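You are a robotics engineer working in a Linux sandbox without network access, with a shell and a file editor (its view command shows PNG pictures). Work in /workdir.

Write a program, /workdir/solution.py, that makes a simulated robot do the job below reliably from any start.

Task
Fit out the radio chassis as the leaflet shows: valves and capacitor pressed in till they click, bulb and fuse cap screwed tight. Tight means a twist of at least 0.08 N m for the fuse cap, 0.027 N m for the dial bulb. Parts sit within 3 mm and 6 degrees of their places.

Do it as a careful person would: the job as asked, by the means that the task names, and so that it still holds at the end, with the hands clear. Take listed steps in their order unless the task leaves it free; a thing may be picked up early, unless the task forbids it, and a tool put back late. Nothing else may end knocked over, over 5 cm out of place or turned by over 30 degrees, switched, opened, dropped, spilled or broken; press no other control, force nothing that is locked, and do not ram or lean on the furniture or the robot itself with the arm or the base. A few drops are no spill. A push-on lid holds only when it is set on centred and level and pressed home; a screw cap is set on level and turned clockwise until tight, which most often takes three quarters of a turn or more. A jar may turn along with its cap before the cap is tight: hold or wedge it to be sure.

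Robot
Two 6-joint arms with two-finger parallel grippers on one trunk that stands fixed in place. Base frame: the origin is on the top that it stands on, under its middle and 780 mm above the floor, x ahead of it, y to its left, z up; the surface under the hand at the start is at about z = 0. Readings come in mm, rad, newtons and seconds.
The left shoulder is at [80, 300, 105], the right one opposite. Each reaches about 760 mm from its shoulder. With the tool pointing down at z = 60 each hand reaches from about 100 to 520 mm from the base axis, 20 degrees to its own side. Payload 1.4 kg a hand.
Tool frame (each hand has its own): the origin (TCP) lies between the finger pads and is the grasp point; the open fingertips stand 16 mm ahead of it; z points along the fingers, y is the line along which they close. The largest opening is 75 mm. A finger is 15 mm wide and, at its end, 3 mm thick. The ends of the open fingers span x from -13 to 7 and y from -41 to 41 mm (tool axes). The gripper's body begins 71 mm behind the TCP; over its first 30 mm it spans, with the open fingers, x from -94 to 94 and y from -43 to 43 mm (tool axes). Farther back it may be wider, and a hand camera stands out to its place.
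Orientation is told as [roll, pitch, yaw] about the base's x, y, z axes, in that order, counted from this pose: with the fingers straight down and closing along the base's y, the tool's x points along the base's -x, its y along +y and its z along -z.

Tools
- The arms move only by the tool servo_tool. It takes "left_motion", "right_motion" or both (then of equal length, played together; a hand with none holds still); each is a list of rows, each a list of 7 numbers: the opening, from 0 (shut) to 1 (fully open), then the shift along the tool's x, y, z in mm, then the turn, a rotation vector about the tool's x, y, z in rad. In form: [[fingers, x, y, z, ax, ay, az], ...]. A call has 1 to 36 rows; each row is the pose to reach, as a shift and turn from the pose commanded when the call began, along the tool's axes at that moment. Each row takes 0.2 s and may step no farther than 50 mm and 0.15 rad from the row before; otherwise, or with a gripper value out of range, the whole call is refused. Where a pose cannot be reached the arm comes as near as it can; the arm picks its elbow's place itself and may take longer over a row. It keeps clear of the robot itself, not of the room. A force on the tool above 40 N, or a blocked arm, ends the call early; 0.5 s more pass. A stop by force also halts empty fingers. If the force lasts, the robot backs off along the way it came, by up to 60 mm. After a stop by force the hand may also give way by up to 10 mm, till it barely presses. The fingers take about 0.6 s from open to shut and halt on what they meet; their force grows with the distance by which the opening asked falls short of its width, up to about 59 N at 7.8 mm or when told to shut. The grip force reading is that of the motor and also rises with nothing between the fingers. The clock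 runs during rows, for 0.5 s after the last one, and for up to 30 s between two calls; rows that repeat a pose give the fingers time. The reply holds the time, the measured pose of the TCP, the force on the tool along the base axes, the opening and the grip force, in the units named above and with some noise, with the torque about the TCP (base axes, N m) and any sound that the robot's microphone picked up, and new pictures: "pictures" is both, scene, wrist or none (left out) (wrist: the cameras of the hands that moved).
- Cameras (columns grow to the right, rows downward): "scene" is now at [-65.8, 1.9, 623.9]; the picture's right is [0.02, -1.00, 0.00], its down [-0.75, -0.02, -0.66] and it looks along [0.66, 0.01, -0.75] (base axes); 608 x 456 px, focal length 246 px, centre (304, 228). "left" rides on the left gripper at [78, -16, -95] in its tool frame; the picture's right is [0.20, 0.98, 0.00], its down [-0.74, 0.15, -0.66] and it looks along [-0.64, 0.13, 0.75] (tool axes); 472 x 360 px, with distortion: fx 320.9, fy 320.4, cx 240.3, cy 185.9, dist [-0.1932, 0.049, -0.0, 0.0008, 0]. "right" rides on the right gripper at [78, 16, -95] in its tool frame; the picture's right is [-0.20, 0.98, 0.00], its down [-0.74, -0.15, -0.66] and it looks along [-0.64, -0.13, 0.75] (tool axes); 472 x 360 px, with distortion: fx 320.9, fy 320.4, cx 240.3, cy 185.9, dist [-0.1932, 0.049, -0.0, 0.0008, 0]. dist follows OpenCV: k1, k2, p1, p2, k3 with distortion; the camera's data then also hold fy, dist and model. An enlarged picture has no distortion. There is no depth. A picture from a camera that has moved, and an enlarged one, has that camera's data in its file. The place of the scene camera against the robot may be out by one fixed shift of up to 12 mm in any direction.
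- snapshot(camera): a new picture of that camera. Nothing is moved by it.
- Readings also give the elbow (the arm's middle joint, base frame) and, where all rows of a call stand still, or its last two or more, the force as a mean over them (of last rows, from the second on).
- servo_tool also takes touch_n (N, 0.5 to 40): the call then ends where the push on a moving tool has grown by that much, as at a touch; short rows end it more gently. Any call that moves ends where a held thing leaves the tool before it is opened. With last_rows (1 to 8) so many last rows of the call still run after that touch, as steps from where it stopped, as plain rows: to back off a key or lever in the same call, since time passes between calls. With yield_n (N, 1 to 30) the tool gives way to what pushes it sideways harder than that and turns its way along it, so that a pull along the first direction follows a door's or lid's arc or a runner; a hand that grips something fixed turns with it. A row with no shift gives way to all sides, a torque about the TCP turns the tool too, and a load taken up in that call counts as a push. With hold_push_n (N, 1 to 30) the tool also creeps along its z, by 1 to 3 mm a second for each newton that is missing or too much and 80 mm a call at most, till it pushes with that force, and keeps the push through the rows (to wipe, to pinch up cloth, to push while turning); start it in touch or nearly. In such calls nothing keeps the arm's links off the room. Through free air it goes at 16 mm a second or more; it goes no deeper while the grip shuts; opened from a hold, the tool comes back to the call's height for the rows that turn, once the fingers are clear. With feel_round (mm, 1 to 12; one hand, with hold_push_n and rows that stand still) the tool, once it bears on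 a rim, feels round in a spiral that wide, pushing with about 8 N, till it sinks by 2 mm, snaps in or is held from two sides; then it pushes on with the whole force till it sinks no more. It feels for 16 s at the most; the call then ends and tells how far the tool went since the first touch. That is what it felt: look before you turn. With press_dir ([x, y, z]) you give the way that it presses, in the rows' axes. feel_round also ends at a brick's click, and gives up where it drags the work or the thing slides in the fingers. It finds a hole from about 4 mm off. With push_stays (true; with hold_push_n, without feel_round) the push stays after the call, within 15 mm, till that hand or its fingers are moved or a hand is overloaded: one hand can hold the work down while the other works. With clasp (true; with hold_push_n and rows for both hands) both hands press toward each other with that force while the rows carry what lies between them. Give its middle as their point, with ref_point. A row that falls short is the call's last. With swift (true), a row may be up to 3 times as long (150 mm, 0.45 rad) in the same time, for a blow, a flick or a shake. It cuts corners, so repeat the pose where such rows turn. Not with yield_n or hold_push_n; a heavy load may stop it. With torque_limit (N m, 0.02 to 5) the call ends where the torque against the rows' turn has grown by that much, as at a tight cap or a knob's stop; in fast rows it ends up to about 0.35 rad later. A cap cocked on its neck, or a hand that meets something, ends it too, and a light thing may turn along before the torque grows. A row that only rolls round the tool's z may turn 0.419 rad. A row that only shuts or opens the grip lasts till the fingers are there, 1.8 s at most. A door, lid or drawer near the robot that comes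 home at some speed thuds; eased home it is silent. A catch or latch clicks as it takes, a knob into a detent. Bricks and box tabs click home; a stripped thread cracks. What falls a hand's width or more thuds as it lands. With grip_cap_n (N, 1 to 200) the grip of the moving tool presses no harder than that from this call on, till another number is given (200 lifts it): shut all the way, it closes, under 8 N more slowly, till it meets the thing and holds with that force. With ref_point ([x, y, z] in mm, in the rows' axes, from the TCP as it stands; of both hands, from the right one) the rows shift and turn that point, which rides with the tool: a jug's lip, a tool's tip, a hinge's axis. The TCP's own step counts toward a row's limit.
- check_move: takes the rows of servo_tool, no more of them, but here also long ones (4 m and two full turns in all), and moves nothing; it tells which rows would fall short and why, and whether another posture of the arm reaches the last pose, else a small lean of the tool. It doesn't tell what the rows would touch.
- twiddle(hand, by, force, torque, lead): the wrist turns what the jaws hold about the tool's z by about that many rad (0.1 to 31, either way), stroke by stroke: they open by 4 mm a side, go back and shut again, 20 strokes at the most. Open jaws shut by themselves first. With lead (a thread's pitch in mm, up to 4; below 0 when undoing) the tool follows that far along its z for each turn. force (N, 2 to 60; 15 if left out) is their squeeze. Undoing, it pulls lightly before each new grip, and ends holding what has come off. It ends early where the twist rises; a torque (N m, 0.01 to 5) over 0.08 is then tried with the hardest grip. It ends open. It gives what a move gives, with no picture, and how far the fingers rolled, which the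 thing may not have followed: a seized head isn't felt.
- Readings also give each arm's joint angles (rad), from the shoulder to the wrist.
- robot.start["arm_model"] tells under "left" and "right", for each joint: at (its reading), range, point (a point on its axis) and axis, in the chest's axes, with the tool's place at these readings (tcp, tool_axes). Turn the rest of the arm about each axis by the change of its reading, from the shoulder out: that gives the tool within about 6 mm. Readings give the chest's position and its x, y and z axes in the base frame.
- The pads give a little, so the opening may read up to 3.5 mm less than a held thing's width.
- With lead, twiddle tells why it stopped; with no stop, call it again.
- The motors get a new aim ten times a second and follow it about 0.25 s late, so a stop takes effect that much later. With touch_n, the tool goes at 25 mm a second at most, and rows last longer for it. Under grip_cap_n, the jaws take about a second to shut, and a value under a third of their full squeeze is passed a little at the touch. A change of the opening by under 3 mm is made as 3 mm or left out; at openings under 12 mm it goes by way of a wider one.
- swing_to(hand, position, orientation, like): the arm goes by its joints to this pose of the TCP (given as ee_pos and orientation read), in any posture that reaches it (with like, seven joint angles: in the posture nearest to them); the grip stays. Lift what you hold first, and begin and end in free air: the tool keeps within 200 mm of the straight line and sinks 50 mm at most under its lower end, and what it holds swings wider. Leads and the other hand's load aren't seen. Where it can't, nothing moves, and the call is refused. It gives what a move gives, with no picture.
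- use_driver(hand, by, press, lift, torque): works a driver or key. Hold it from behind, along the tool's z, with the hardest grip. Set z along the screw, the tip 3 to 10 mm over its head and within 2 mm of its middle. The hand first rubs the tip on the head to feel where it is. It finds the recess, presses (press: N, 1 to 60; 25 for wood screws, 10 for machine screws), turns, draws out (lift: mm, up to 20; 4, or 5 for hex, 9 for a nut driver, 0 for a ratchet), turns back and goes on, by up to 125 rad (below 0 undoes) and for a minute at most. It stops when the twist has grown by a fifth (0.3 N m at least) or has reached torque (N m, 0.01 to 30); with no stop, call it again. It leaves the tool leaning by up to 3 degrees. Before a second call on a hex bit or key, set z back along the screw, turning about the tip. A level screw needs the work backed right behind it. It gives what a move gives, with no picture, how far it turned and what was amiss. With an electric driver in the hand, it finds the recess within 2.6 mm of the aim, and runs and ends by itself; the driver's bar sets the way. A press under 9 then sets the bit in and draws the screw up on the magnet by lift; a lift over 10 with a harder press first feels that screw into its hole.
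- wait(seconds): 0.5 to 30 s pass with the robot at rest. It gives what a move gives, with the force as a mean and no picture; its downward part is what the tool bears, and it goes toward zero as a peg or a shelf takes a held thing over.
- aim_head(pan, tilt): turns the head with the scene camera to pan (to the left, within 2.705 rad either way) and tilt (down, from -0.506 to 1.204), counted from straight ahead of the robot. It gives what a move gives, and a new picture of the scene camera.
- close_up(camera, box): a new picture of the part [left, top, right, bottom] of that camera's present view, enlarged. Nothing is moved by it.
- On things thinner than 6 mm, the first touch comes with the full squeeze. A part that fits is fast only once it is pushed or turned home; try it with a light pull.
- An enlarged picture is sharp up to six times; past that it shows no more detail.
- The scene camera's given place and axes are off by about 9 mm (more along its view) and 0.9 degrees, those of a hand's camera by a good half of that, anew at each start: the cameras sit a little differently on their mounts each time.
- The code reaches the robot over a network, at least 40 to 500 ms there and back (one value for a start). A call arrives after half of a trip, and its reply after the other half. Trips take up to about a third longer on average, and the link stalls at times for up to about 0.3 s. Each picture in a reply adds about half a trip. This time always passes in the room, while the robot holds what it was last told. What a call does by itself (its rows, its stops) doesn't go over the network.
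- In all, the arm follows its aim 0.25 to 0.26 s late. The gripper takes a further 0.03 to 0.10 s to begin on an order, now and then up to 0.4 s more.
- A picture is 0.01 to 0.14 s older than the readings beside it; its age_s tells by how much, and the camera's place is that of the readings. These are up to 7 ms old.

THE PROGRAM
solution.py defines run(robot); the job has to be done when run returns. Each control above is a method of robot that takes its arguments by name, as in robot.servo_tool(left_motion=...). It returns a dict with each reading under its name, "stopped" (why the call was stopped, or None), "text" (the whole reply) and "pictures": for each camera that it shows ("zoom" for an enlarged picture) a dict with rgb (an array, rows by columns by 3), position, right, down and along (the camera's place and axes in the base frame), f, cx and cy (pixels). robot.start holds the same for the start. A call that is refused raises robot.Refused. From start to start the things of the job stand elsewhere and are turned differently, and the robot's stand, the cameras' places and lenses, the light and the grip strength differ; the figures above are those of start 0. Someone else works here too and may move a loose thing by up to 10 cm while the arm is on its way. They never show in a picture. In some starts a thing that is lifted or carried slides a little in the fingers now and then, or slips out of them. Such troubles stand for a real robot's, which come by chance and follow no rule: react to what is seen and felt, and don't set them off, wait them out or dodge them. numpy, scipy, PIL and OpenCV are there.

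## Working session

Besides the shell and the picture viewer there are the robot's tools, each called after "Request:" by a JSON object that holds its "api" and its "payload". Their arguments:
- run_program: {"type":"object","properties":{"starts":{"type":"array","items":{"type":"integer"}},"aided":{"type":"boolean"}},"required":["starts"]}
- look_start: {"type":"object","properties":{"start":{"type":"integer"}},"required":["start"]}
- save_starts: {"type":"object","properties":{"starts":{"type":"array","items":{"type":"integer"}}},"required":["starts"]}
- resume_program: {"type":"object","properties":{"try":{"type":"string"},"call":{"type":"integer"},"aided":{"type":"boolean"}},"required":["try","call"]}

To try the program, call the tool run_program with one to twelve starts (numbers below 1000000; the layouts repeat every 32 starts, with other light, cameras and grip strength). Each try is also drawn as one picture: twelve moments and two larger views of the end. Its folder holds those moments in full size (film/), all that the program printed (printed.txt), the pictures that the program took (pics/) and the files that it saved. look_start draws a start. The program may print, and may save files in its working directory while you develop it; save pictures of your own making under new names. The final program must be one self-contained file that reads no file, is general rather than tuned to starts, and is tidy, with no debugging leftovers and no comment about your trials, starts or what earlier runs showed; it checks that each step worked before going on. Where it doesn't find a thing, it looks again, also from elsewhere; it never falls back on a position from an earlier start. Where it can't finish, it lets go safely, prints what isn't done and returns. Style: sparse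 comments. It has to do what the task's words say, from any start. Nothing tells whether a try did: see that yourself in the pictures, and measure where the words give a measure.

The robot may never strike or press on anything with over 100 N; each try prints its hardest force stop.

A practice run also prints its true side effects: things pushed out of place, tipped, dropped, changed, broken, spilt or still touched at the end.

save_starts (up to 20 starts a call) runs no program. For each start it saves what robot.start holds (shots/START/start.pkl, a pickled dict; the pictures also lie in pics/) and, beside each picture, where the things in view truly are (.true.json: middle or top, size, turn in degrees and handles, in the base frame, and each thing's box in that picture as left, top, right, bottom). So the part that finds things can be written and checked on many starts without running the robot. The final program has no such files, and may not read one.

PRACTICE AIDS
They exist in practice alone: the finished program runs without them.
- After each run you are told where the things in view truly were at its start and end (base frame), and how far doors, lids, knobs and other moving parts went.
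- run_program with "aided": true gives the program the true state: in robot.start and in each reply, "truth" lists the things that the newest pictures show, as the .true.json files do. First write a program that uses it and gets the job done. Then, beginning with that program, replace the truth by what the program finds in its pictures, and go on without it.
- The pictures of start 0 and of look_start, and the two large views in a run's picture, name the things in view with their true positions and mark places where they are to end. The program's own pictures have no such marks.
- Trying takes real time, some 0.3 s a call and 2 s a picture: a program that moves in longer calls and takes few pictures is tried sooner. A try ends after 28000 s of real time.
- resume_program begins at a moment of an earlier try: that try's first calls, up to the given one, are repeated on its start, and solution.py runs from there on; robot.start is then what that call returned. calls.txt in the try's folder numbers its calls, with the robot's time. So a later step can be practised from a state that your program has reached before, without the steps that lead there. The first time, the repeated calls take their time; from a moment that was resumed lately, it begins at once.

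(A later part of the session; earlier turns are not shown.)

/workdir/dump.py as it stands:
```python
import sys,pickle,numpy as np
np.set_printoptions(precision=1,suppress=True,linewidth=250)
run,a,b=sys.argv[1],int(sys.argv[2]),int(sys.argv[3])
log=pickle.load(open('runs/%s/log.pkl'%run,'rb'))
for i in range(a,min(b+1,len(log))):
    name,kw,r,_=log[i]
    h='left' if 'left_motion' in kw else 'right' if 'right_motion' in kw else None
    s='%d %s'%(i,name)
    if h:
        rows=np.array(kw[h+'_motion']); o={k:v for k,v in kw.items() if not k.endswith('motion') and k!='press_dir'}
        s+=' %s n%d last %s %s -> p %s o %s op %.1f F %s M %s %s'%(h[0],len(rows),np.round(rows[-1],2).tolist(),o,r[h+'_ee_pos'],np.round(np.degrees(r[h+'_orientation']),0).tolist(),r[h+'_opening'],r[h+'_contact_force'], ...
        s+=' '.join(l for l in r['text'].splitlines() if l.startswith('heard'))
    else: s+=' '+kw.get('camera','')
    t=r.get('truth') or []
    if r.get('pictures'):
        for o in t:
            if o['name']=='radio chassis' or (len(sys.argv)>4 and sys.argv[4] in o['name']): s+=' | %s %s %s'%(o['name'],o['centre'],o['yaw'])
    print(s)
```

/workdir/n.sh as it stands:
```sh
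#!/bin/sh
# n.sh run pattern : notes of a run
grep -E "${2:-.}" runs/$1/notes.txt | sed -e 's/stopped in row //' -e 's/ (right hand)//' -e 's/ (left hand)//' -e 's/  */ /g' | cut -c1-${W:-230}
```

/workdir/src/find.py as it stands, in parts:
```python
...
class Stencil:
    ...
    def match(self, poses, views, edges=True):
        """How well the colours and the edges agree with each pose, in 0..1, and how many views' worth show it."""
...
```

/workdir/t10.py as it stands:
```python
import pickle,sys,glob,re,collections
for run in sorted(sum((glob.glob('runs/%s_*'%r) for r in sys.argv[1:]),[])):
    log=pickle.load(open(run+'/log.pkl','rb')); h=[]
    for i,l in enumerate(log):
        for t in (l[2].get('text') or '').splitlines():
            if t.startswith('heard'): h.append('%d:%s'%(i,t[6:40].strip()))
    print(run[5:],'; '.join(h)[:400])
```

Request:
{"api": "run_program", "payload": {"starts": [70,96,97,98,99,100,74,77], "aided": true}}

```text
start 70: the program ran to its end; ended at 1791 s after 977 calls; force stops 0; side effects: none; picture: runs/024_start70/film.png
truly, at the start (base frame, mm): radio chassis middle [384.0, 20.0, 59.0], turned -90.0 degrees; screening can middle [390.0, 235.0, 44.0], turned -90.0 degrees; screening can middle [439.0, 392.0, 44.0], turned 41.0 degrees; screening can middle [390.0, -195.0, 44.0], turned -90.0 degrees; silver coil middle [390.0, 441.0, 13.0], turned -20.0 degrees; copper coil middle [486.0, -282.0, 37.0], turned 143.0 degrees; fuse cartridge middle [315.0, -195.0, 27.0], turned -90.0 degrees; small valve middle [258.0, 174.0, 16.0], turned 142.0 degrees; small valve middle [352.0, 432.0, 11.0], turned -158.0 degrees; small valve middle [228.0, 388.0, 11.0], turned 65.0 degrees; large valve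 middle [465.0, 235.0, 55.0], turned -90.0 degrees; red valve middle [447.0, -178.0, 24.0], turned 105.0 degrees; blue capacitor middle [490.0, -230.0, 24.0], turned 104.0 degrees; fuse cap middle [356.0, -350.0, 24.0], turned 42.0 degrees; dial bulb middle [468.0, -346.0, 17.0], turned 111.0 degrees; rechargeable battery middle [300.0, -440.0, 25.0], turned -71.0 degrees
truly, at the end (base frame, mm): radio chassis middle [384.0, 20.0, 59.0], turned -90.0 degrees; screening can middle [351.0, 144.0, 92.0], turned -106.0 degrees; screening can middle [351.0, 32.0, 92.0], turned -19.0 degrees; screening can middle [350.0, -79.0, 92.0], turned -60.0 degrees; silver coil middle [351.0, 88.0, 85.0], turned 1.0 degrees; copper coil middle [351.0, -23.0, 85.0], turned -90.0 degrees; small valve middle [351.0, -80.0, 88.0], turned -128.0 degrees; large valve middle [431.0, 63.0, 103.0], turned -106.0 degrees; red valve middle [431.0, -57.0, 97.0], turned -39.0 degrees; blue capacitor middle [431.0, 2.0, 91.0], turned -45.0 degrees; fuse cap middle [436.0, -115.0, 84.0], turned 69.0 degrees; dial bulb middle [383.0, -125.0, 74.0], turned -26.0 degrees; rechargeable battery middle [300.0, -440.0, 25.0], turned -71.0 degrees; battery middle [240.0, -440.0, 25.0], turned -48.0 degrees; rechargeable battery middle [300.0, -485.0, 25.0], turned -180.0 degrees; battery middle [240.0, -485.0, 25.0], turned 161.0 degrees
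truly, parts that move: number wheel turns from 0 (shut) to 270 (open) degrees: 0 at the start, 0 to 0 on the way, 0 at the end; coin counter switch slides from 0 (shut) to 25 (open) mm: 0 at the start, 0 to 0 on the way, 0 at the end
Setback with the bulb: the bulb is not where it was

start 96: the program ran to its end; ended at 1373 s after 708 calls; force stops 0; side effects: none; picture: runs/024_start96/film.png
truly, at the start (base frame, mm): radio chassis middle [384.0, 20.0, 59.0], turned -90.0 degrees; screening can middle [390.0, 235.0, 44.0], turned -90.0 degrees; screening can middle [236.0, 249.0, 16.0], turned -88.0 degrees; screening can middle [359.0, -183.0, 44.0], turned -180.0 degrees; copper coil middle [283.0, -234.0, 37.0], turned -113.0 degrees; fuse cartridge middle [276.0, -110.0, 27.0], turned -15.0 degrees; small valve middle [259.0, 99.0, 11.0], turned 172.0 degrees; small valve middle [469.0, 380.0, 20.0], turned -137.0 degrees; small valve middle [496.0, 314.0, 20.0], turned 17.0 degrees; large valve middle [465.0, 235.0, 55.0], turned -90.0 degrees; red valve middle [465.0, -195.0, 49.0], turned -90.0 degrees; blue capacitor middle [397.0, -426.0, 15.0], turned 45.0 degrees; fuse cap middle [375.0, -305.0, 24.0], turned 109.0 degrees; dial bulb middle [416.0, -210.0, 17.0], turned 121.0 degrees; rechargeable battery middle [300.0, -440.0, 25.0], turned -71.0 degrees; number wheel middle [505.0, -470.0, 52.0], turned to 0.0 degrees (shut 0.0, open 270.0)
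truly, at the end (base frame, mm): radio chassis middle [385.0, 20.0, 59.0], turned -90.0 degrees; screening can middle [391.0, 235.0, 44.0], turned -90.0 degrees; screening can middle [236.0, 249.0, 16.0], turned -88.0 degrees; screening can middle [360.0, -183.0, 44.0], turned -180.0 degrees; silver coil middle [228.0, 437.0, 13.0], turned -37.0 degrees; copper coil middle [284.0, -234.0, 37.0], turned -113.0 degrees; small valve middle [259.0, 99.0, 11.0], turned 172.0 degrees; small valve middle [470.0, 380.0, 20.0], turned -137.0 degrees; small valve middle [497.0, 314.0, 20.0], turned 17.0 degrees; large valve middle [431.0, 63.0, 104.0], turned -106.0 degrees; red valve middle [466.0, -195.0, 49.0], turned -90.0 degrees; blue capacitor middle [397.0, -426.0, 15.0], turned 45.0 degrees; fuse cap middle [436.0, -115.0, 84.0], turned 138.0 degrees; dial bulb middle [383.0, -125.0, 74.0], turned 115.0 degrees; rechargeable battery middle [300.0, -440.0, 25.0], turned -71.0 degrees; battery middle [240.0, -440.0, 25.0], turned -48.0 degrees
truly, parts that move: number wheel turns from 0 (shut) to 270 (open) degrees: 0 at the start, 0 to 0 on the way, 0 at the end; coin counter switch slides from 0 (shut) to 25 (open) mm: 0 at the start, 0 to 0 on the way, 0 at the end; embosser lever turns from 0 (shut) to 35 (open) degrees: -0 at the start, -0 to -0 on the way, -0 at the end
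Setback with the large valve: 34 is not a number from 1 to 30
Setback with the large valve: 34 is not a number from 1 to 30
Setback with the large valve: 34 is not a number from 1 to 30
Setback with the large valve: 34 is not a number from 1 to 30
Setback with the large valve: 34 is not a number from 1 to 30
Setback with the large valve: 34 is not a number from 1 to 30
FAILED calls
not done large valve large valve
not done capacitor capacitor
not done red valve red valve
not done small valve left
not done small valve middle
not done small valve right
not done screening can left
not done screening can middle
not done screening can right
not done copper coil copper coil
not done silver coil silver coil

start 97: the program ran to its end; ended at 1740 s after 995 calls; force stops 0; side effects: none; picture: runs/024_start97/film.png
truly, at the start (base frame, mm): radio chassis middle [384.0, -80.0, 59.0], turned -90.0 degrees; screening can middle [390.0, 135.0, 44.0], turned -90.0 degrees; screening can middle [366.0, 245.0, 44.0], turned -157.0 degrees; screening can middle [375.0, -279.0, 44.0], turned -108.0 degrees; silver coil middle [458.0, 245.0, 37.0], turned -120.0 degrees; copper coil middle [405.0, -413.0, 37.0], turned 5.0 degrees; fuse cartridge middle [255.0, -236.0, 6.0], turned -90.0 degrees; small valve middle [307.0, 116.0, 20.0], turned -6.0 degrees; small valve middle [291.0, 241.0, 20.0], turned 86.0 degrees; small valve middle [377.0, 328.0, 11.0], turned 16.0 degrees; large valve middle [465.0, 135.0, 55.0], turned -90.0 degrees; red valve middle [465.0, -295.0, 49.0], turned -90.0 degrees; blue capacitor middle [478.0, -443.0, 24.0], turned 167.0 degrees; fuse cap middle [347.0, -426.0, 24.0], turned -86.0 degrees; dial bulb middle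 [451.0, -387.0, 17.0], turned 72.0 degrees; radio board middle [390.0, -80.0, 9.0], turned -90.0 degrees
truly, at the end (base frame, mm): radio chassis middle [384.0, -80.0, 59.0], turned -90.0 degrees; screening can middle [350.0, -68.0, 92.0], turned -126.0 degrees; screening can middle [350.0, 45.0, 92.0], turned 165.0 degrees; screening can middle [351.0, -180.0, 92.0], turned -169.0 degrees; silver coil middle [350.0, -12.0, 85.0], turned 180.0 degrees; copper coil middle [351.0, -123.0, 85.0], turned -90.0 degrees; small valve middle [350.0, 45.0, 88.0], turned 11.0 degrees; large valve middle [430.0, -37.0, 103.0], turned -117.0 degrees; red valve middle [430.0, -157.0, 97.0], turned -70.0 degrees; blue capacitor middle [430.0, -98.0, 91.0], turned 34.0 degrees; fuse cap middle [435.0, -215.0, 84.0], turned -12.0 degrees; dial bulb middle [382.0, -225.0, 74.0], turned -167.0 degrees; rechargeable battery middle [300.0, -540.0, 25.0], turned -71.0 degrees; battery middle [240.0, -540.0, 25.0], turned -48.0 degrees; rechargeable battery middle [300.0, -585.0, 25.0], turned -180.0 degrees; battery middle [240.0, -585.0, 25.0], turned 161.0 degrees
truly, parts that move: number wheel turns from 0 (shut) to 270 (open) degrees: 0 at the start, 0 to 0 on the way, 0 at the end; coin counter switch slides from 0 (shut) to 25 (open) mm: 0 at the start, 0 to 0 on the way, 0 at the end
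Setback with the capacitor: test
Setback with the copper coil: test
Setback with the copper coil: the copper coil had to be set down at a slant

start 98: the program ran to its end; ended at 2430 s after 1301 calls; force stops 0; side effects: none; picture: runs/024_start98/film.png
truly, at the start (base frame, mm): radio chassis middle [384.0, -80.0, 59.0], turned -90.0 degrees; screening can middle [390.0, 135.0, 44.0], turned -90.0 degrees; screening can middle [455.0, 330.0, 17.0], turned -1.0 degrees; screening can middle [362.0, -298.0, 44.0], turned -42.0 degrees; silver coil middle [402.0, 236.0, 37.0], turned -13.0 degrees; copper coil middle [528.0, -440.0, 28.0], turned 177.0 degrees; fuse cartridge middle [315.0, -295.0, 27.0], turned -90.0 degrees; small valve middle [220.0, 62.0, 11.0], turned -20.0 degrees; small valve middle [327.0, 328.0, 11.0], turned -172.0 degrees; small valve middle [368.0, 332.0, 11.0], turned 76.0 degrees; large valve middle [465.0, 135.0, 55.0], turned -90.0 degrees; red valve middle [452.0, -291.0, 25.0], turned -39.0 degrees; blue capacitor middle [477.0, -430.0, 24.0], turned 148.0 degrees; fuse cap middle [351.0, -453.0, 24.0], turned 106.0 degrees; radio board middle [390.0, -80.0, 9.0], turned -90.0 degrees; radio leaflet middle [605.0, -80.0, 133.0], turned -90.0 degrees
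truly, at the end (base frame, mm): radio chassis middle [384.0, -80.0, 59.0], turned -90.0 degrees; screening can middle [350.0, 45.0, 92.0], turned -85.0 degrees; screening can middle [455.0, 330.0, 17.0], turned -2.0 degrees; screening can middle [351.0, -67.0, 92.0], turned -7.0 degrees; silver coil middle [402.0, 236.0, 37.0], turned -13.0 degrees; copper coil middle [528.0, -440.0, 28.0], turned 177.0 degrees; small valve middle [351.0, -179.0, 88.0], turned 161.0 degrees; small valve middle [351.0, -67.0, 88.0], turned 33.0 degrees; large valve middle [431.0, -37.0, 103.0], turned -116.0 degrees; red valve middle [431.0, -157.0, 97.0], turned -99.0 degrees; blue capacitor middle [431.0, -98.0, 91.0], turned 1.0 degrees; fuse cap middle [436.0, -215.0, 84.0], turned 155.0 degrees; dial bulb middle [383.0, -225.0, 74.0], turned -125.0 degrees; rechargeable battery middle [300.0, -540.0, 25.0], turned -71.0 degrees; battery middle [240.0, -540.0, 25.0], turned -48.0 degrees; rechargeable battery middle [300.0, -585.0, 25.0], turned -180.0 degrees
truly, parts that move: number wheel turns from 0 (shut) to 270 (open) degrees: 0 at the start, 0 to 0 on the way, 0 at the end; coin counter switch slides from 0 (shut) to 25 (open) mm: 0 at the start, 0 to 0 on the way, 0 at the end; embosser lever turns from 0 (shut) to 35 (open) degrees: -0 at the start, -0 to -0 on the way, -0 at the end
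Setback with the screening can: no screening can was found
Setback with the screening can: no screening can was found
Setback with the screening can: no screening can was found
FAILED calls
not done screening can right
not done copper coil copper coil
not done silver coil silver coil

start 99: the program ran to its end; ended at 1548 s after 927 calls; force stops 0; side effects: none; picture: runs/024_start99/film.png
truly, at the start (base frame, mm): radio chassis middle [384.0, 20.0, 59.0], turned -90.0 degrees; screening can middle [390.0, 235.0, 44.0], turned -90.0 degrees; screening can middle [368.0, -199.0, 44.0], turned 169.0 degrees; silver coil middle [405.0, 357.0, 37.0], turned 137.0 degrees; copper coil middle [422.0, -288.0, 37.0], turned -19.0 degrees; fuse cartridge middle [276.0, -166.0, 27.0], turned -63.0 degrees; small valve middle [254.0, 193.0, 16.0], turned -139.0 degrees; small valve middle [574.0, 262.0, 11.0], turned -28.0 degrees; small valve middle [448.0, 319.0, 20.0], turned 10.0 degrees; large valve middle [465.0, 235.0, 55.0], turned -90.0 degrees; red valve middle [451.0, -177.0, 24.0], turned 100.0 degrees; blue capacitor middle [425.0, -344.0, 24.0], turned -149.0 degrees; fuse cap middle [352.0, -309.0, 24.0], turned -168.0 degrees; dial bulb middle [504.0, -310.0, 17.0], turned 61.0 degrees; rechargeable battery middle [300.0, -440.0, 25.0], turned -71.0 degrees; number wheel middle [505.0, -470.0, 52.0], turned to 0.0 degrees (shut 0.0, open 270.0)
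truly, at the end (base frame, mm): radio chassis middle [384.0, 20.0, 59.0], turned -90.0 degrees; screening can middle [350.0, 144.0, 92.0], turned -117.0 degrees; screening can middle [350.0, 33.0, 92.0], turned -116.0 degrees; screening can middle [349.0, -79.0, 92.0], turned -175.0 degrees; silver coil middle [350.0, 88.0, 85.0], turned 89.0 degrees; copper coil middle [350.0, -23.0, 85.0], turned 90.0 degrees; small valve middle [350.0, -79.0, 88.0], turned -27.0 degrees; small valve middle [350.0, 33.0, 88.0], turned 144.0 degrees; large valve middle [430.0, 62.0, 103.0], turned -114.0 degrees; red valve middle [430.0, -58.0, 97.0], turned -48.0 degrees; blue capacitor middle [430.0, 1.0, 91.0], turned 160.0 degrees; fuse cap middle [435.0, -116.0, 84.0], turned -132.0 degrees; dial bulb middle [382.0, -125.0, 74.0], turned 120.0 degrees; rechargeable battery middle [300.0, -440.0, 25.0], turned -71.0 degrees; battery middle [240.0, -440.0, 25.0], turned -48.0 degrees; rechargeable battery middle [300.0, -485.0, 25.0], turned -180.0 degrees
truly, parts that move: number wheel turns from 0 (shut) to 270 (open) degrees: 0 at the start, 0 to 0 on the way, 0 at the end; coin counter switch slides from 0 (shut) to 25 (open) mm: 0 at the start, 0 to 0 on the way, 0 at the end
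Setback with the capacitor: the left arm was stopped: stopped in row 6 (left hand): the held thing left the tool; the commanded pose is now the measured one

start 100: the program ran to its end; ended at 1387 s after 845 calls; force stops 0; side effects: none; picture: runs/024_start100/film.png
truly, at the start (base frame, mm): radio chassis middle [384.0, -80.0, 59.0], turned -90.0 degrees; screening can middle [390.0, 135.0, 44.0], turned -90.0 degrees; screening can middle [426.0, 291.0, 44.0], turned -146.0 degrees; screening can middle [360.0, -290.0, 44.0], turned 10.0 degrees; silver coil middle [372.0, 324.0, 28.0], turned 115.0 degrees; copper coil middle [218.0, -377.0, 28.0], turned -49.0 degrees; fuse cartridge middle [297.0, -289.0, 27.0], turned 116.0 degrees; small valve middle [253.0, 115.0, 15.0], turned -172.0 degrees; small valve middle [257.0, 252.0, 16.0], turned 142.0 degrees; small valve middle [281.0, 344.0, 11.0], turned -180.0 degrees; large valve middle [463.0, 115.0, 28.0], turned -77.0 degrees; red valve middle [465.0, -295.0, 49.0], turned -90.0 degrees; blue capacitor middle [475.0, -376.0, 24.0], turned 134.0 degrees; radio board middle [390.0, -80.0, 9.0], turned -90.0 degrees; rechargeable battery middle [300.0, -540.0, 25.0], turned -71.0 degrees; radio leaflet middle [605.0, -80.0, 133.0], turned -90.0 degrees
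truly, at the end (base frame, mm): radio chassis middle [384.0, -80.0, 59.0], turned -90.0 degrees; screening can middle [350.0, -179.0, 92.0], turned -107.0 degrees; screening can middle [350.0, 45.0, 92.0], turned 172.0 degrees; screening can middle [350.0, -66.0, 92.0], turned 45.0 degrees; silver coil middle [350.0, -11.0, 85.0], turned 0.0 degrees; copper coil middle [350.0, -123.0, 85.0], turned 1.0 degrees; large valve middle [430.0, -37.0, 103.0], turned -42.0 degrees; red valve middle [430.0, -157.0, 97.0], turned -71.0 degrees; blue capacitor middle [430.0, -98.0, 91.0], turned 4.0 degrees; fuse cap middle [435.0, -215.0, 84.0], turned 100.0 degrees; dial bulb middle [382.0, -225.0, 74.0], turned 170.0 degrees; rechargeable battery middle [300.0, -540.0, 25.0], turned -71.0 degrees; battery middle [240.0, -540.0, 25.0], turned -48.0 degrees; rechargeable battery middle [300.0, -585.0, 25.0], turned -180.0 degrees; battery middle [240.0, -585.0, 25.0], turned 161.0 degrees; battery middle [300.0, -630.0, 25.0], turned -157.0 degrees
truly, parts that move: number wheel turns from 0 (shut) to 270 (open) degrees: 0 at the start, 0 to 0 on the way, 0 at the end; coin counter switch slides from 0 (shut) to 25 (open) mm: 0 at the start, 0 to 0 on the way, 0 at the end

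start 74: the program ran to its end; ended at 1705 s after 850 calls; force stops 0; side effects: none; picture: runs/024_start74/film.png
truly, at the start (base frame, mm): radio chassis middle [384.0, -80.0, 59.0], turned -90.0 degrees; screening can middle [390.0, 135.0, 44.0], turned -90.0 degrees; screening can middle [365.0, 379.0, 35.0], turned -99.0 degrees; screening can middle [352.0, -278.0, 44.0], turned 149.0 degrees; silver coil middle [440.0, 313.0, 28.0], turned 0.0 degrees; copper coil middle [286.0, -353.0, 37.0], turned -163.0 degrees; fuse cartridge middle [308.0, -270.0, 27.0], turned -72.0 degrees; small valve middle [311.0, 113.0, 20.0], turned -48.0 degrees; small valve middle [479.0, 283.0, 20.0], turned 75.0 degrees; small valve middle [455.0, 242.0, 20.0], turned -16.0 degrees; large valve middle [465.0, 135.0, 55.0], turned -90.0 degrees; red valve middle [460.0, -277.0, 24.0], turned 93.0 degrees; blue capacitor middle [399.0, -448.0, 24.0], turned 47.0 degrees; dial bulb middle [437.0, -405.0, 17.0], turned 96.0 degrees; radio board middle [390.0, -80.0, 9.0], turned -90.0 degrees; radio leaflet middle [605.0, -80.0, 133.0], turned -90.0 degrees
truly, at the end (base frame, mm): radio chassis middle [384.0, -80.0, 59.0], turned -90.0 degrees; screening can middle [350.0, -178.0, 92.0], turned -98.0 degrees; screening can middle [351.0, 45.0, 92.0], turned -159.0 degrees; screening can middle [351.0, -66.0, 92.0], turned 121.0 degrees; silver coil middle [350.0, -11.0, 85.0], turned -90.0 degrees; copper coil middle [350.0, -123.0, 85.0], turned -89.0 degrees; small valve middle [351.0, 45.0, 88.0], turned -144.0 degrees; small valve middle [350.0, -67.0, 88.0], turned 35.0 degrees; large valve middle [430.0, -37.0, 103.0], turned -115.0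 degrees; red valve middle [430.0, -157.0, 97.0], turned -104.0 degrees; blue capacitor middle [430.0, -98.0, 91.0], turned -8.0 degrees; fuse cap middle [435.0, -215.0, 84.0], turned 14.0 degrees; dial bulb middle [382.0, -225.0, 74.0], turned 93.0 degrees; rechargeable battery middle [300.0, -540.0, 25.0], turned -71.0 degrees; battery middle [240.0, -540.0, 25.0], turned -48.0 degrees; rechargeable battery middle [300.0, -585.0, 25.0], turned -180.0 degrees
truly, parts that move: number wheel turns from 0 (shut) to 270 (open) degrees: 0 at the start, 0 to 0 on the way, 0 at the end; coin counter switch slides from 0 (shut) to 25 (open) mm: 0 at the start, 0 to 0 on the way, 0 at the end

start 77: the program ran to its end; ended at 2019 s after 1088 calls; force stops 0; side effects: none; picture: runs/024_start77/film.png
truly, at the start (base frame, mm): radio chassis middle [384.0, 70.0, 59.0], turned -90.0 degrees; screening can middle [390.0, 271.0, 44.0], turned 106.0 degrees; screening can middle [379.0, 366.0, 44.0], turned 179.0 degrees; screening can middle [390.0, -145.0, 44.0], turned -90.0 degrees; silver coil middle [557.0, 388.0, 13.0], turned 97.0 degrees; copper coil middle [221.0, -154.0, 13.0], turned 54.0 degrees; fuse cartridge middle [322.0, -124.0, 27.0], turned -39.0 degrees; small valve middle [258.0, 182.0, 16.0], turned 151.0 degrees; small valve middle [249.0, 339.0, 15.0], turned 142.0 degrees; large valve middle [465.0, 285.0, 55.0], turned -90.0 degrees; red valve middle [465.0, -145.0, 49.0], turned -90.0 degrees; blue capacitor middle [427.0, -319.0, 21.0], turned -126.0 degrees; fuse cap middle [333.0, -334.0, 15.0], turned -166.0 degrees; dial bulb middle [274.0, -231.0, 17.0], turned -79.0 degrees; rechargeable battery middle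 [300.0, -390.0, 25.0], turned -71.0 degrees; number wheel middle [505.0, -420.0, 52.0], turned to 0.0 degrees (shut 0.0, open 270.0)
truly, at the end (base frame, mm): radio chassis middle [384.0, 70.0, 59.0], turned -90.0 degrees; screening can middle [351.0, -30.0, 92.0], turned 104.0 degrees; screening can middle [351.0, 195.0, 92.0], turned 158.0 degrees; screening can middle [351.0, 83.0, 92.0], turned -49.0 degrees; silver coil middle [351.0, 139.0, 85.0], turned -90.0 degrees; copper coil middle [350.0, 26.0, 85.0], turned 90.0 degrees; large valve middle [431.0, 113.0, 103.0], turned -107.0 degrees; red valve middle [431.0, -7.0, 97.0], turned -85.0 degrees; blue capacitor middle [431.0, 52.0, 91.0], turned 48.0 degrees; fuse cap middle [436.0, -65.0, 84.0], turned -103.0 degrees; dial bulb middle [383.0, -75.0, 74.0], turned -176.0 degrees; rechargeable battery middle [300.0, -390.0, 25.0], turned -71.0 degrees; battery middle [240.0, -390.0, 25.0], turned -48.0 degrees; rechargeable battery middle [300.0, -435.0, 25.0], turned -180.0 degrees; battery middle [240.0, -435.0, 25.0], turned 161.0 degrees; battery middle [300.0, -480.0, 25.0], turned -157.0 degrees
truly, parts that move: number wheel turns from 0 (shut) to 270 (open) degrees: 0 at the start, 0 to 0 on the way, 0 at the end; coin counter switch slides from 0 (shut) to 25 (open) mm: 0 at the start, 0 to 0 on the way, 0 at the end; embosser lever turns from 0 (shut) to 35 (open) degrees: -0 at the start, -0 to -0 on the way, -0 at the end
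Setback with the small valve: no small valve was found
```

```bash
cd /workdir; ./py t10.py 024; W=260 ./n.sh 024_start98 'survey|INCOMPL|TROUBLE|changed' | cut -c1-900 | head -40
```

```text
024_start100 396:snap; 448:snap; 482:snap; 531:snap; 599:snap; 665:snap
024_start70 445:snap; 496:snap; 565:snap; 632:snap; 701:snap; 767:snap
024_start74 366:snap; 430:snap; 480:snap; 546:snap; 613:snap; 679:snap
024_start77 442:snap; 507:snap; 541:snap; 606:snap; 671:snap; 844:snap
024_start96 
024_start97 405:snap; 514:snap; 548:snap; 615:snap; 681:snap; 747:snap
024_start98 437:snap; 486:snap; 551:snap; 603:snap; 670:snap; 859:snap
024_start99 358:snap; 506:snap; 557:snap; 624:snap; 688:snap; 756:snap
81 INCOMPLETE 13 []
121 INCOMPLETE 13 []
161 INCOMPLETE 13 []
161 survey 13 capacitor 0.08 [ 88. -351. 24.] [-0.6 -0.8 -0. ]; bulb 0.08 [-171. -328. 9.] [1. 0.1 0. ]; red valve 0.02 [ 63. -211. 23.] [0.3 1. 0.1]; copper coil 0.04 [ 139. -360. 28.] [-0. 0. 1.]; large valve -0.01 [ 75. 216. 55.] [0. 0. 1.]; small valve 0.0
678 changed small valve 0.6 0.24
719 INCOMPLETE 13 []
759 INCOMPLETE 13 []
799 INCOMPLETE 13 []
799 survey 13 copper coil 0.03 [ 138. -361. 27.] [-0. 0. 1.]; small valve 0.03 [-71. 400. 12.] [ 0.7 -0.7 0. ]; screening can -0.02 [ -28. -218. 44.] [0. 0. 1.]; silver coil -0.00 [ 64. 403. 19.] [ 0. -1. -0.]; screening can -0.04 [ 0. 216. 44.] [ 0. -0. 1.]
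932 TROUBLE no screening can was found
973 INCOMPLETE 13 []
1013 INCOMPLETE 13 []
1053 INCOMPLETE 13 []
1053 survey 13 copper coil 0.05 [ 138. -361. 28.] [-0. 0. 1.]; silver coil -0.01 [ 64. 403. 19.] [ 0. -1. -0.]
1055 TROUBLE no screening can was found
1096 INCOMPLETE 13 []
1136 INCOMPLETE 13 []
1176 INCOMPLETE 13 []
1176 survey 13 copper coil 0.04 [ 138. -361. 28.] [-0. 0. 1.]; silver coil -0.01 [ 64. 403. 19.] [ 0. -1. -0.]
1178 TROUBLE no screening can was found
1219 INCOMPLETE 13 []
1259 INCOMPLETE 13 []
1299 INCOMPLETE 13 []
1299 survey 13 copper coil 0.05 [ 138. -361. 28.] [-0. 0. 1.]; silver coil -0.01 [ 64. 403. 19.] [ 0. -1. -0.]
```

```bash
cd /workdir; W=200 ./n.sh 024_start96 '.' | sed -n '/move fuse /,$p' | grep -vE 'stroke|sight|hold |confirm' | head -70; cat st.py; cat t_survey.py | head -60
```

```text
205 move fuse right level 0 cost 5.0 tilt 30 for fuse
209 at [-0.28 1.13 0.77] | F [-0.1, 0.5, 2.0] M [-0.08, 0.01, -0.01] o 24.8 g 0 
216 FOOT [ 1.07 -1.44 36.7 ] [-0. -0.] true [-1. -1.1 37.5] 10.0 0
219 FOOT [-0.07 -1.6 28.08] [0.01 0.01] true [-2. -1.1 28.5] 10.0 0
225 FOOT [ 0.64 0.66 14.08] [-0. 0.] true [-1. 0.9 14.5] 10.0 1
226 sink 7 [0.73 0.37 1.96] | F [-0.9, -0.9, 11.8] M [-0.14, 0.0, -0.11] o 12.0 g 59 
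227 sink 11 [ 0.89 0.89 -2.47] | F [-6.8, -3.3, 12.7] M [0.0, -0.09, -0.17] o 12.0 g 59 
232 EXAMINE 0.81 59 [-0.2 0.07 -0.96] [0.01 0.01] true [-1. 0.9 -0.5] 9.0 1
232 TEST not home fuse
232 move fuse right level 0 cost 4.3 tilt 20 for fuse
236 at [ 0.69 -0.79 -0.27] | F [0.1, 0.4, 2.6] M [0.0, 0.08, 0.03] o 24.0 g 0 
242 EXAMINE 0.82 59 [ 0.14 0.01 -1.21] [-0.01 -0. ] true [-1. 0.9 -0.5] 9.0 1
242 DONE fuse fuse
246 inspect fuse fuse 0.76 58 [0.05 0.06 0.17] 0.0
246 move fuse cap right level 0 cost 0.4 tilt 20 for fuse
248 ends as thought
250 at [-0.29 -0.62 -0.94] | F [-4.2, -0.2, -0.5] M [0.0, 0.0, 0.01] o 38.0 g 0 
257 FOOT [-0.9 2.52 55.7 ] [-0.01 -0. ] true [-3. 2.9 57.5] 136.0 0
261 FOOT [-0.68 -0.81 26.02] [0. 0.01] true [-3. -0.1 27.5] 136.0 2
267 FOOT [ 1.4 0.76 15.89] [-0.02 -0.01] true [-1. 0.9 17.5] 135.0 0
272 EXAMINE 0.85 121 [ 0.75 0.54 15.97] [-0.02 -0. ] true [-1. 0.9 17.5] 134.0 0
344 EXAMINE 0.9 120 [0.26 0.78 9.97] [-0. -0.02] true [-1. 0.9 11.5] 138.0 0
344 DONE fuse cap fuse
348 move large valve left level 0 cost 0.1 tilt 20 for large valve
350 flip -72.54
352 at [ 0.39 -0.4 1.46] | F [-0.6, -0.6, 1.2] M [0.01, 0.05, 0.02] o 50.0 g 0 
359 FOOT [-1.6 -1.94 38.97] [0. 0.] true [-2.9 -2.2 39. ] -109.0 1
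362 FOOT [-1.01 -0.34 13.88] [ 0. -0.] true [-1.9 -0.2 14. ] -108.0 0
368 FOOT [ 0.39 -0.32 0.3 ] [-0. 0.01] true [-0.9 -0.2 1. ] -108.0 1
369 sink 4 [ 0.75 -0.4 -0.02] | F [-0.3, 0.8, 7.9] M [0.12, 0.16, 0.0] o 37.5 g 59 
371 FOOT [ 0.31 -0.28 0.33] [0. 0.01] true [-0.9 -0.2 1. ] -108.0 1
376 EXAMINE 0.67 397 [-0.03 0.13 0.98] [ 0. -0.] true [-0.9 -0.2 1. ] -108.0 0
376 TEST not home large valve
380 EXAMINE 0.66 392 [-0.56 -0.15 0.9 ] [0.01 0. ] true [-0.9 -0.2 1. ] -107.0 0
383 press 4 | F [4.6, -4.2, 8.8] M [0.07, 0.03, 0.0] o 0.0 g 0 
384 press 18 | F [-0.8, 0.0, 17.8] M [0.14, 0.0, 0.01] o 0.0 g 0 
385 press 24 | F [-3.7, 2.1, 22.3] M [0.13, 0.04, 0.03] o 0.0 g 0 
386 press 30 | F [-4.5, 3.7, 32.2] M [0.15, -0.02, 0.03] o 0.0 g 0 
386 TROUBLE 34 is not a number from 1 to 30
427 survey 14 red valve 0.09 [ 75. -215. 48.] [-0. -0. 1.]; capacitor 0.10 [ 7. -446. 16.] [-0.7 0.7 -0. ]; copper coil 0.09 [-107. -254. 37.] [0. 0. 1.]; screening can 0.03 [ -31. -203. 44.] [0. 0. 1
433 EXAMINE 0.67 391 [-0.37 0.15 0.83] [0.01 0. ] true [-0.9 -0.2 1. ] -105.0 0
436 press 4 | F [5.0, -3.8, 8.1] M [0.08, 0.09, 0.02] o 0.5 g 0 
437 press 18 | F [-0.5, 0.3, 17.3] M [0.09, 0.04, 0.01] o 0.5 g 0 
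438 press 24 | F [-4.2, 2.3, 21.8] M [0.09, 0.01, 0.01] o 0.5 g 0 
439 press 30 | F [-4.8, 2.7, 32.1] M [0.21, 0.04, 0.0] o 0.5 g 0 
439 TROUBLE 34 is not a number from 1 to 30
480 survey 14 capacitor 0.11 [ 7. -447. 16.] [-0.7 0.7 -0. ]; red valve 0.10 [ 75. -215. 48.] [-0. 0. 1.]; copper coil 0.09 [-107. -254. 37.] [0. 0. 1.]; screening can -0.00 [ -31. -203. 44.] [0. 0. 1
486 EXAMINE 0.66 391 [-0.33 0.08 0.79] [0.01 0. ] true [ 0.1 -0.2 1. ] -110.0 0
489 press 4 | F [-2.2, -0.1, 2.7] M [0.05, -0.01, -0.04] o 0.0 g 0 
490 press 18 | F [-1.1, -0.4, 18.1] M [0.12, 0.02, -0.01] o 0.0 g 0 
491 press 24 | F [-3.8, 1.4, 24.0] M [0.19, 0.04, 0.02] o 0.0 g 0 
492 press 30 | F [-4.9, 1.7, 32.3] M [0.19, 0.07, -0.02] o 0.0 g 0 
492 TROUBLE 34 is not a number from 1 to 30
537 survey 14 red valve 0.10 [ 75. -215. 49.] [-0. 0. 1.]; copper coil 0.11 [-107. -254. 37.] [0. 0. 1.]; capacitor 0.09 [ 7. -446. 16.] [-0.7 0.7 -0. ]; screening can 0.02 [ -31. -204. 44.] [0. 0. 1.
543 EXAMINE 0.67 391 [-0.29 -0.07 0.9 ] [0.01 0. ] true [ 0.1 -0.2 1. ] -109.0 0
546 press 4 | F [4.4, -3.0, 6.2] M [-0.02, 0.05, -0.06] o 0.5 g 0 
547 press 18 | F [-1.2, 0.7, 17.5] M [0.12, 0.08, 0.0] o 0.5 g 0 
548 press 24 | F [-3.2, 1.8, 23.1] M [0.12, 0.1, 0.01] o 0.5 g 0 
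549 press 30 | F [-4.5, 3.0, 32.4] M [0.14, 0.07, -0.03] o 0.5 g 0 
549 TROUBLE 34 is not a number from 1 to 30
590 survey 14 red valve 0.10 [ 75. -215. 48.] [-0. 0. 1.]; capacitor 0.10 [ 7. -446. 16.] [-0.7 0.7 -0. ]; copper coil 0.09 [-107. -254. 37.] [0. 0. 1.]; screening can 0.03 [ -31. -203. 44.] [0. 0. 1.
596 EXAMINE 0.66 392 [-0.65 -0.09 0.86] [0.01 0. ] true [ 0.1 -0.2 1. ] -105.0 0
599 press 4 | F [4.5, -2.0, 6.6] M [0.01, 0.09, -0.06] o 0.0 g 0 
600 press 18 | F [-0.1, 0.0, 17.9] M [0.1, 0.09, -0.01] o 0.0 g 1 
601 press 24 | F [-4.0, 2.9, 23.3] M [0.14, 0.1, 0.02] o 0.0 g 0 
602 press 30 | F [-4.0, 1.9, 32.3] M [0.12, 0.09, -0.02] o 0.0 g 0 
602 TROUBLE 34 is not a number from 1 to 30
643 survey 14 capacitor 0.11 [ 7. -447. 16.] [-0.7 0.7 -0. ]; red valve 0.09 [ 75. -215. 48.] [-0. 0. 1.]; copper coil 0.09 [-107. -254. 37.] [0. 0. 1.]; small valve 0.03 [-132. 80. 11.] [ 0.1 1. -0. 
649 EXAMINE 0.67 392 [-0.62 -0.01 0.83] [0.01 0. ] true [ 0.1 -0.2 1. ] -106.0 0
652 press 4 | F [4.1, -1.9, 8.2] M [0.0, 0.06, 0.03] o 0.0 g 0 
import sys,glob,pickle,numpy as np
import solution as S
from solution import *
np.set_printoptions(precision=1,suppress=True,linewidth=200)
class Dummy:
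    Refused=KeyError
    log=[0]
def state(run,i):
    fs=sorted(glob.glob('/workdir/runs/%s/states/*.pkl'%run)); f=[f for f in fs if int(f.split('/')[-1][:4])<=i][-1]
    job=S._restore(Dummy(),f); log=pickle.load(open('/workdir/runs/%s/log.pkl'%run,'rb'))
    return job,log
def at(job,log,i):
    while 'left_ee_pos' not in log[i][2]: i-=1
    for a in job.arms: a.reply=log[i][2]; a.nudge=np.eye(4)
from layouts import *
import time
def setq(A,q):
    T=A.reading_for(q);A.reply=dict(A.reply);A.reply[A.hand+'_ee_pos']=T[:3,3];A.reply[A.hand+'_orientation']=Rot.from_matrix(T[:3,:3]@DOWN).as_euler('xyz')
for s in map(int,sys.argv[1:]):
    arms,ps,W=layout(s,np.random.default_rng(s));B=Bench.__new__(Bench);B.arms=arms;B.parts=[];B.clutter=[];B.stand=W;print(s,W[1,3])
    for A in arms:
        setq(A,A.joints_for(A.rest))
        for x,y,dx,dy in SURVEY:
            t=time.time();spot=np.array([x,A.side*y,20.]);T=B.vantage(A,spot,np.array([dx,A.side*dy,300.]))
            if T is None:print('none');continue
            q=A.joints_for(T);print(A.hand,spot,(T@A.lens)[:3,3]-spot,q,'%.1f'%(time.time()-t));setq(A,q)
```

```bash
cd /workdir; grep -il replay *.py; ls runs/024_start98/pics | head -8; ls runs/024_start98/pics | wc -l; sed -n 1,40p t12.py; W=1500 ./n.sh 024_start98 'survey' | head -2; W=1500 ./n.sh 024_start77 'survey|INCOM|TROU|changed'
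```

```text
000_left.json
000_left.png
000_right.json
000_right.png
000_scene.json
000_scene.png
004_scene.json
004_scene.png
1018
from st import *
import time
job,log=state('022_start43',341); at(job,log,347)
arm=job.arms[1]; part=[p for p in job.parts if p.kind is CAP][0]
ex=pickle.load(open('runs/022_start43/extra.pkl','rb')); d=[d for n,t,d in ex if n==347][0]
arm.load=part; arm.hold=inv(d['view']@inv(arm.lens))@d['T']
plan=Plan(job.arms,part,None,job.solids(part)); t=time.time()
for lv in (1,2,3):
    try: l,g,p=plan.best_put(arm,arm.hold,[lv]); print(lv,g[:3,3],g[:3,2],time.time()-t)
    except Trouble as e: print(lv,e,time.time()-t)
for run in sorted(glob.glob('runs/019_*')+glob.glob('runs/022_*')):
    job,log=state(run[5:],100); at(job,log,83)
    for part in job.loose():
        if part.kind.spot and abs(part.T[2,2])<0.8:
            out=[]
            for arm in sorted(job.arms, key=lambda arm: -arm.side * part.middle[1]):
                for way in (170,-170):
                    tool=job.vantage(arm,part.middle,way*part.T[:3,2]+200*UP)
                    if tool is None: out.append(None); continue
                    eye=(tool@arm.lens)[:3,3]; end=part.middle+np.sign(way)*part.T[:3,2]*part.kind.length/2
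                    out.append((round(float(unit(eye-end)@part.T[:3,2]*np.sign(way)),2),bool(hidden(end[None]-[0,0,4],eye,job.cover(part),0.5)[0])))
            print(run[5:],part.kind.name,part.middle,out)
161 survey 13 capacitor 0.08 [ 88. -351. 24.] [-0.6 -0.8 -0. ]; bulb 0.08 [-171. -328. 9.] [1. 0.1 0. ]; red valve 0.02 [ 63. -211. 23.] [0.3 1. 0.1]; copper coil 0.04 [ 139. -360. 28.] [-0. 0. 1.]; large valve -0.01 [ 75. 216. 55.] [0. 0. 1.]; small valve 0.02 [-171. 143. 11.] [ 0.3 0.9 -0. ]; fuse cap 0.03 [ -39. -374. 23.] [0. 0. 1.]; fuse 0.02 [ -75. -215. 26.] [-0. -0. 1.]; small valve -0.01 [-63. 409. 12.] [ 0.7 -0.7 0. ]; small valve 0.01 [-23. 413. 11.] [-1. 0.2 -0.1]; silver coil -0.00 [ 64. 404. 19.] [ 0. -1. -0.1]; screening can -0.05 [ -28. -218. 44.] [0. 0. 1.]; screening can -0.05 [ 0. 216. 44.] [ 0. -0. 1.]
799 survey 13 copper coil 0.03 [ 138. -361. 27.] [-0. 0. 1.]; small valve 0.03 [-71. 400. 12.] [ 0.7 -0.7 0. ]; screening can -0.02 [ -28. -218. 44.] [0. 0. 1.]; silver coil -0.00 [ 64. 403. 19.] [ 0. -1. -0.]; screening can -0.04 [ 0. 216. 44.] [ 0. -0. 1.]
83 INCOMPLETE 13 []
122 INCOMPLETE 13 []
162 INCOMPLETE 13 []
162 survey 13 capacitor 0.09 [ 37. -390. 22.] [ 0. -1. -0.2]; large valve 0.05 [ 75. 215. 55.] [0. 0. 1.]; small valve 0.07 [-141. 269. 15.] [-0.9 -0.4 -0.2]; bulb 0.07 [-116. -301. 18.] [1. 0.2 0. ]; copper coil 0.04 [-170. -224. 14.] [-0.8 0.6 -0. ]; small valve 0.04 [-132. 113. 16.] [-1. -0.1 -0.3]; silver coil 0.01 [168. 319. 13.] [ 1. -0.2 -0. ]; fuse 0.04 [ -68. -194. 27.] [-0. 0. 1.]; screening can -0.01 [ 0. 201. 44.] [ 0. -0. 1.]; red valve -0.03 [ 75. -215. 49.] [-0. -0. 1.]; screening can -0.02 [-11. 296. 44.] [ 0. -0. 1.]; fuse cap -0.01 [ -57. -405. 15.] [0. 0. 1.]; screening can -0.11 [ -0. -215. 44.] [0. 0. 1.]
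680 TROUBLE no small valve was found
721 INCOMPLETE 13 []
760 INCOMPLETE 13 []
800 survey 14 copper coil 0.03 [-170. -224. 13.] [-0.8 0.6 -0. ]; silver coil 0.00 [167. 319. 13.] [ 1. -0.2 -0. ]; screening can -0.03 [-11. 297. 45.] [ 0. -0. 1.]; screening can -0.07 [ -0. 202. 45.] [ 0. -0. 1.]; small valve 0.04 [-130. 414. 12.] [-0.6 -0.8 0. ]; screening can -0.11 [ -0. -215. 44.] [0. 0. 1.]
```

```bash
cd /workdir; cat > t16.py <<'EOF'
import re,glob,sys,collections
for run in sys.argv[1:]:
  for f in sorted(glob.glob('/workdir/runs/%s_*/notes.txt'%run)):
    kind=None;out=[]
    for l in open(f):
        m=re.match(r'\d+ move (.*) (left|right) level',l)
        if m: kind=m.group(1)
        m=re.match(r'\d+ (press|sink) (\d+) .*F \[([^\]]*)\].*snap',l)
        if m: out.append('%s %s%s(%s)'%(kind[:3],m.group(1)[0],m.group(2),m.group(3).split(',')[2].strip()))
    print(f.split('/')[3],' '.join(out))
EOF
./py t16.py 021 022 023 024; ./py dump.py 024_start96 376 390 | cut -c1-260
```

```text
022_start32 lar p24(24.3) cap p24(23.2) red p24(23.0) sma p18(20.2) sma p24(22.1) sma p24(24.0)
022_start34 lar p24(23.8) cap p24(22.7) red p24(24.1) sma p18(16.6) sma p24(25.2) sma p24(24.0)
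022_start35 lar p24(24.2) cap p18(18.9) red p24(22.6) sma p24(23.6) sma p24(24.8) sma p18(19.9)
022_start36 lar p18(20.0) cap p18(14.4) red p18(18.2) sma p24(22.1) sma p24(24.3) sma p18(17.5)
022_start42 lar p24(23.7) cap p18(17.2) red p24(24.4) sma p24(24.5) sma p24(23.7) sma p24(23.4)
022_start43 
022_start45 lar p24(23.7) cap p18(16.3) red p24(21.9) sma p24(23.4) sma p24(24.4) sma p24(25.4)
022_start46 lar p24(23.9) cap p18(17.9) red p24(24.8) sma p24(24.2) sma p24(23.4) sma p24(24.4)
023_start69 lar p24(22.7) cap p18(19.9) red p24(21.2) sma p18(18.2) sma p24(24.3) sma p24(23.7)
023_start70 
023_start71 lar p24(23.5) cap p24(23.7) red p24(22.4) sma p24(23.8) sma p24(24.3) sma p24(25.0)
023_start72 lar p24(25.1) cap p18(19.4) red p24(23.8) sma p24(23.5) sma p24(24.6) sma p24(23.4)
023_start73 lar p24(23.8) cap p18(17.8) red p24(23.9) sma p18(20.0) sma p24(23.4) sma p24(22.6)
023_start75 lar p24(22.8) cap p18(19.4) red p24(24.1) sma p24(23.5) sma p24(24.3) sma p24(23.0)
023_start76 lar p24(23.8) cap p18(17.4) red p24(24.4) sma p24(24.1) sma p24(24.2) sma p24(23.2)
023_start79 lar p24(23.8) cap p18(21.3) red p24(22.7) sma p24(25.3) sma p24(24.8) sma p24(24.4)
024_start100 lar p24(24.3) cap p18(18.1) red p24(24.4) sma p24(22.5) sma p18(21.1) sma p24(23.9)
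024_start70 lar p24(23.3) cap p24(24.0) red p24(21.9) sma p24(22.8) sma p24(23.6) sma p24(24.1)
024_start74 lar p24(23.8) cap p18(16.7) red p24(24.4) sma p24(23.9) sma p24(24.7) sma p24(24.3)
024_start77 lar p24(24.2) cap p18(20.3) red p24(23.7) sma p18(18.2) sma p24(25.1) sma p24(23.6)
024_start96 
024_start97 lar p24(23.3) cap p18(19.0) red p24(23.7) sma p18(19.4) sma p24(24.0) sma p24(22.9)
024_start98 lar p24(23.9) cap p18(19.2) red p24(24.2) sma p24(24.1) sma p24(23.2) sma p24(23.4)
024_start99 lar p24(24.7) cap p18(18.9) red p24(23.8) sma p18(21.4) sma p18(20.4) sma p24(23.4)
376 close_up left | radio chassis [384.0, 20.0, 59.0] -90.0
377 servo_tool l n1 last [0.0, 0.0, 0.0, 0.0, 0.0, 0.0, 0.0] {'grip_cap_n': 20} -> p [415.8, 68.9, 163.8] o [-3.0, -23.0, -27.0] op 0.0 F [0.1, -0.7, 0.8] M [0.01, -0.01, -0.01] 
378 servo_tool l n1 last [0.0, -20.94, -4.51, -20.81, -0.03, 0.0, 0.01] {} -> p [424.6, 59.9, 191.1] o [-1.0, -23.0, -28.0] op 0.0 F [-7.1, 5.4, -4.9] M [-0.06, -0.04, -0.04] 
379 close_up left | radio chassis [384.0, 20.0, 59.0] -90.0
380 close_up left | radio chassis [384.0, 20.0, 59.0] -90.0
381 servo_tool l n6 last [0.0, 7.86, -0.92, 15.14, -0.01, 0.01, -0.0] {} -> p [421.4, 60.0, 173.1] o [-1.0, -22.0, -28.0] op 0.0 F [6.1, -4.1, 4.1] M [0.03, 0.04, -0.07] 
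382 servo_tool l n2 last [0.0, 0.27, 0.16, 5.25, 0.01, -0.01, 0.0] {} -> p [423.5, 59.5, 169.2] o [-1.0, -23.0, -28.0] op 0.0 F [4.9, -3.3, 5.7] M [0.02, 0.08, 0.01] 
383 servo_tool l n6 last [0.0, 0.0, 0.0, 0.0, 0.0, 0.0, 0.0] {'hold_push_n': 4} -> p [423.8, 59.3, 168.7] o [-1.0, -23.0, -27.0] op 0.0 F [4.6, -4.2, 8.8] M [0.07, 0.03, 0.0] 
384 servo_tool l n6 last [0.0, 0.0, 0.0, 0.0, 0.0, 0.0, 0.0] {'hold_push_n': 18} -> p [433.2, 53.6, 167.0] o [-1.0, -28.0, -27.0] op 0.0 F [-0.8, 0.0, 17.8] M [0.14, 0.0, 0.01] 
385 servo_tool l n6 last [0.0, 0.0, 0.0, 0.0, 0.0, 0.0, 0.0] {'hold_push_n': 24} -> p [432.6, 54.2, 163.2] o [-1.0, -28.0, -27.0] op 0.0 F [-3.7, 2.1, 22.3] M [0.13, 0.04, 0.03] 
386 servo_tool l n6 last [0.0, 0.0, 0.0, 0.0, 0.0, 0.0, 0.0] {'hold_push_n': 30} -> p [432.8, 53.4, 158.5] o [-1.0, -29.0, -27.0] op 0.0 F [-4.5, 3.7, 32.2] M [0.15, -0.02, 0.03] 
387 servo_tool l n3 last [0.12, 0.0, 0.0, 0.0, 0.0, 0.0, 0.0] {} -> p [431.5, 50.8, 158.4] o [-2.0, -29.0, -27.0] op 9.8 F [-7.1, 2.8, 30.6] M [0.29, -0.1, 0.01] 
388 servo_tool l n8 last [0.12, -2.03, 0.01, -49.82, 0.0, 0.0, -0.0] {} -> p [407.5, 67.4, 179.2] o [-1.0, -23.0, -27.0] op 10.0 F [-2.2, 1.6, -3.6] M [-0.06, 0.0, 0.0] 
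389 servo_tool l n13 last [0.12, 179.6, 215.82, -239.36, -0.49, -0.38, -0.72] {} -> p [280.1, 383.0, 325.8] o [-2.0, -45.0, 23.0] op 10.0 F [2.3, -1.2, 3.0] M [0.0, 0.03, 0.01] 
390 close_up scene | radio chassis [384.0, 20.0, 59.0] -90.0
```

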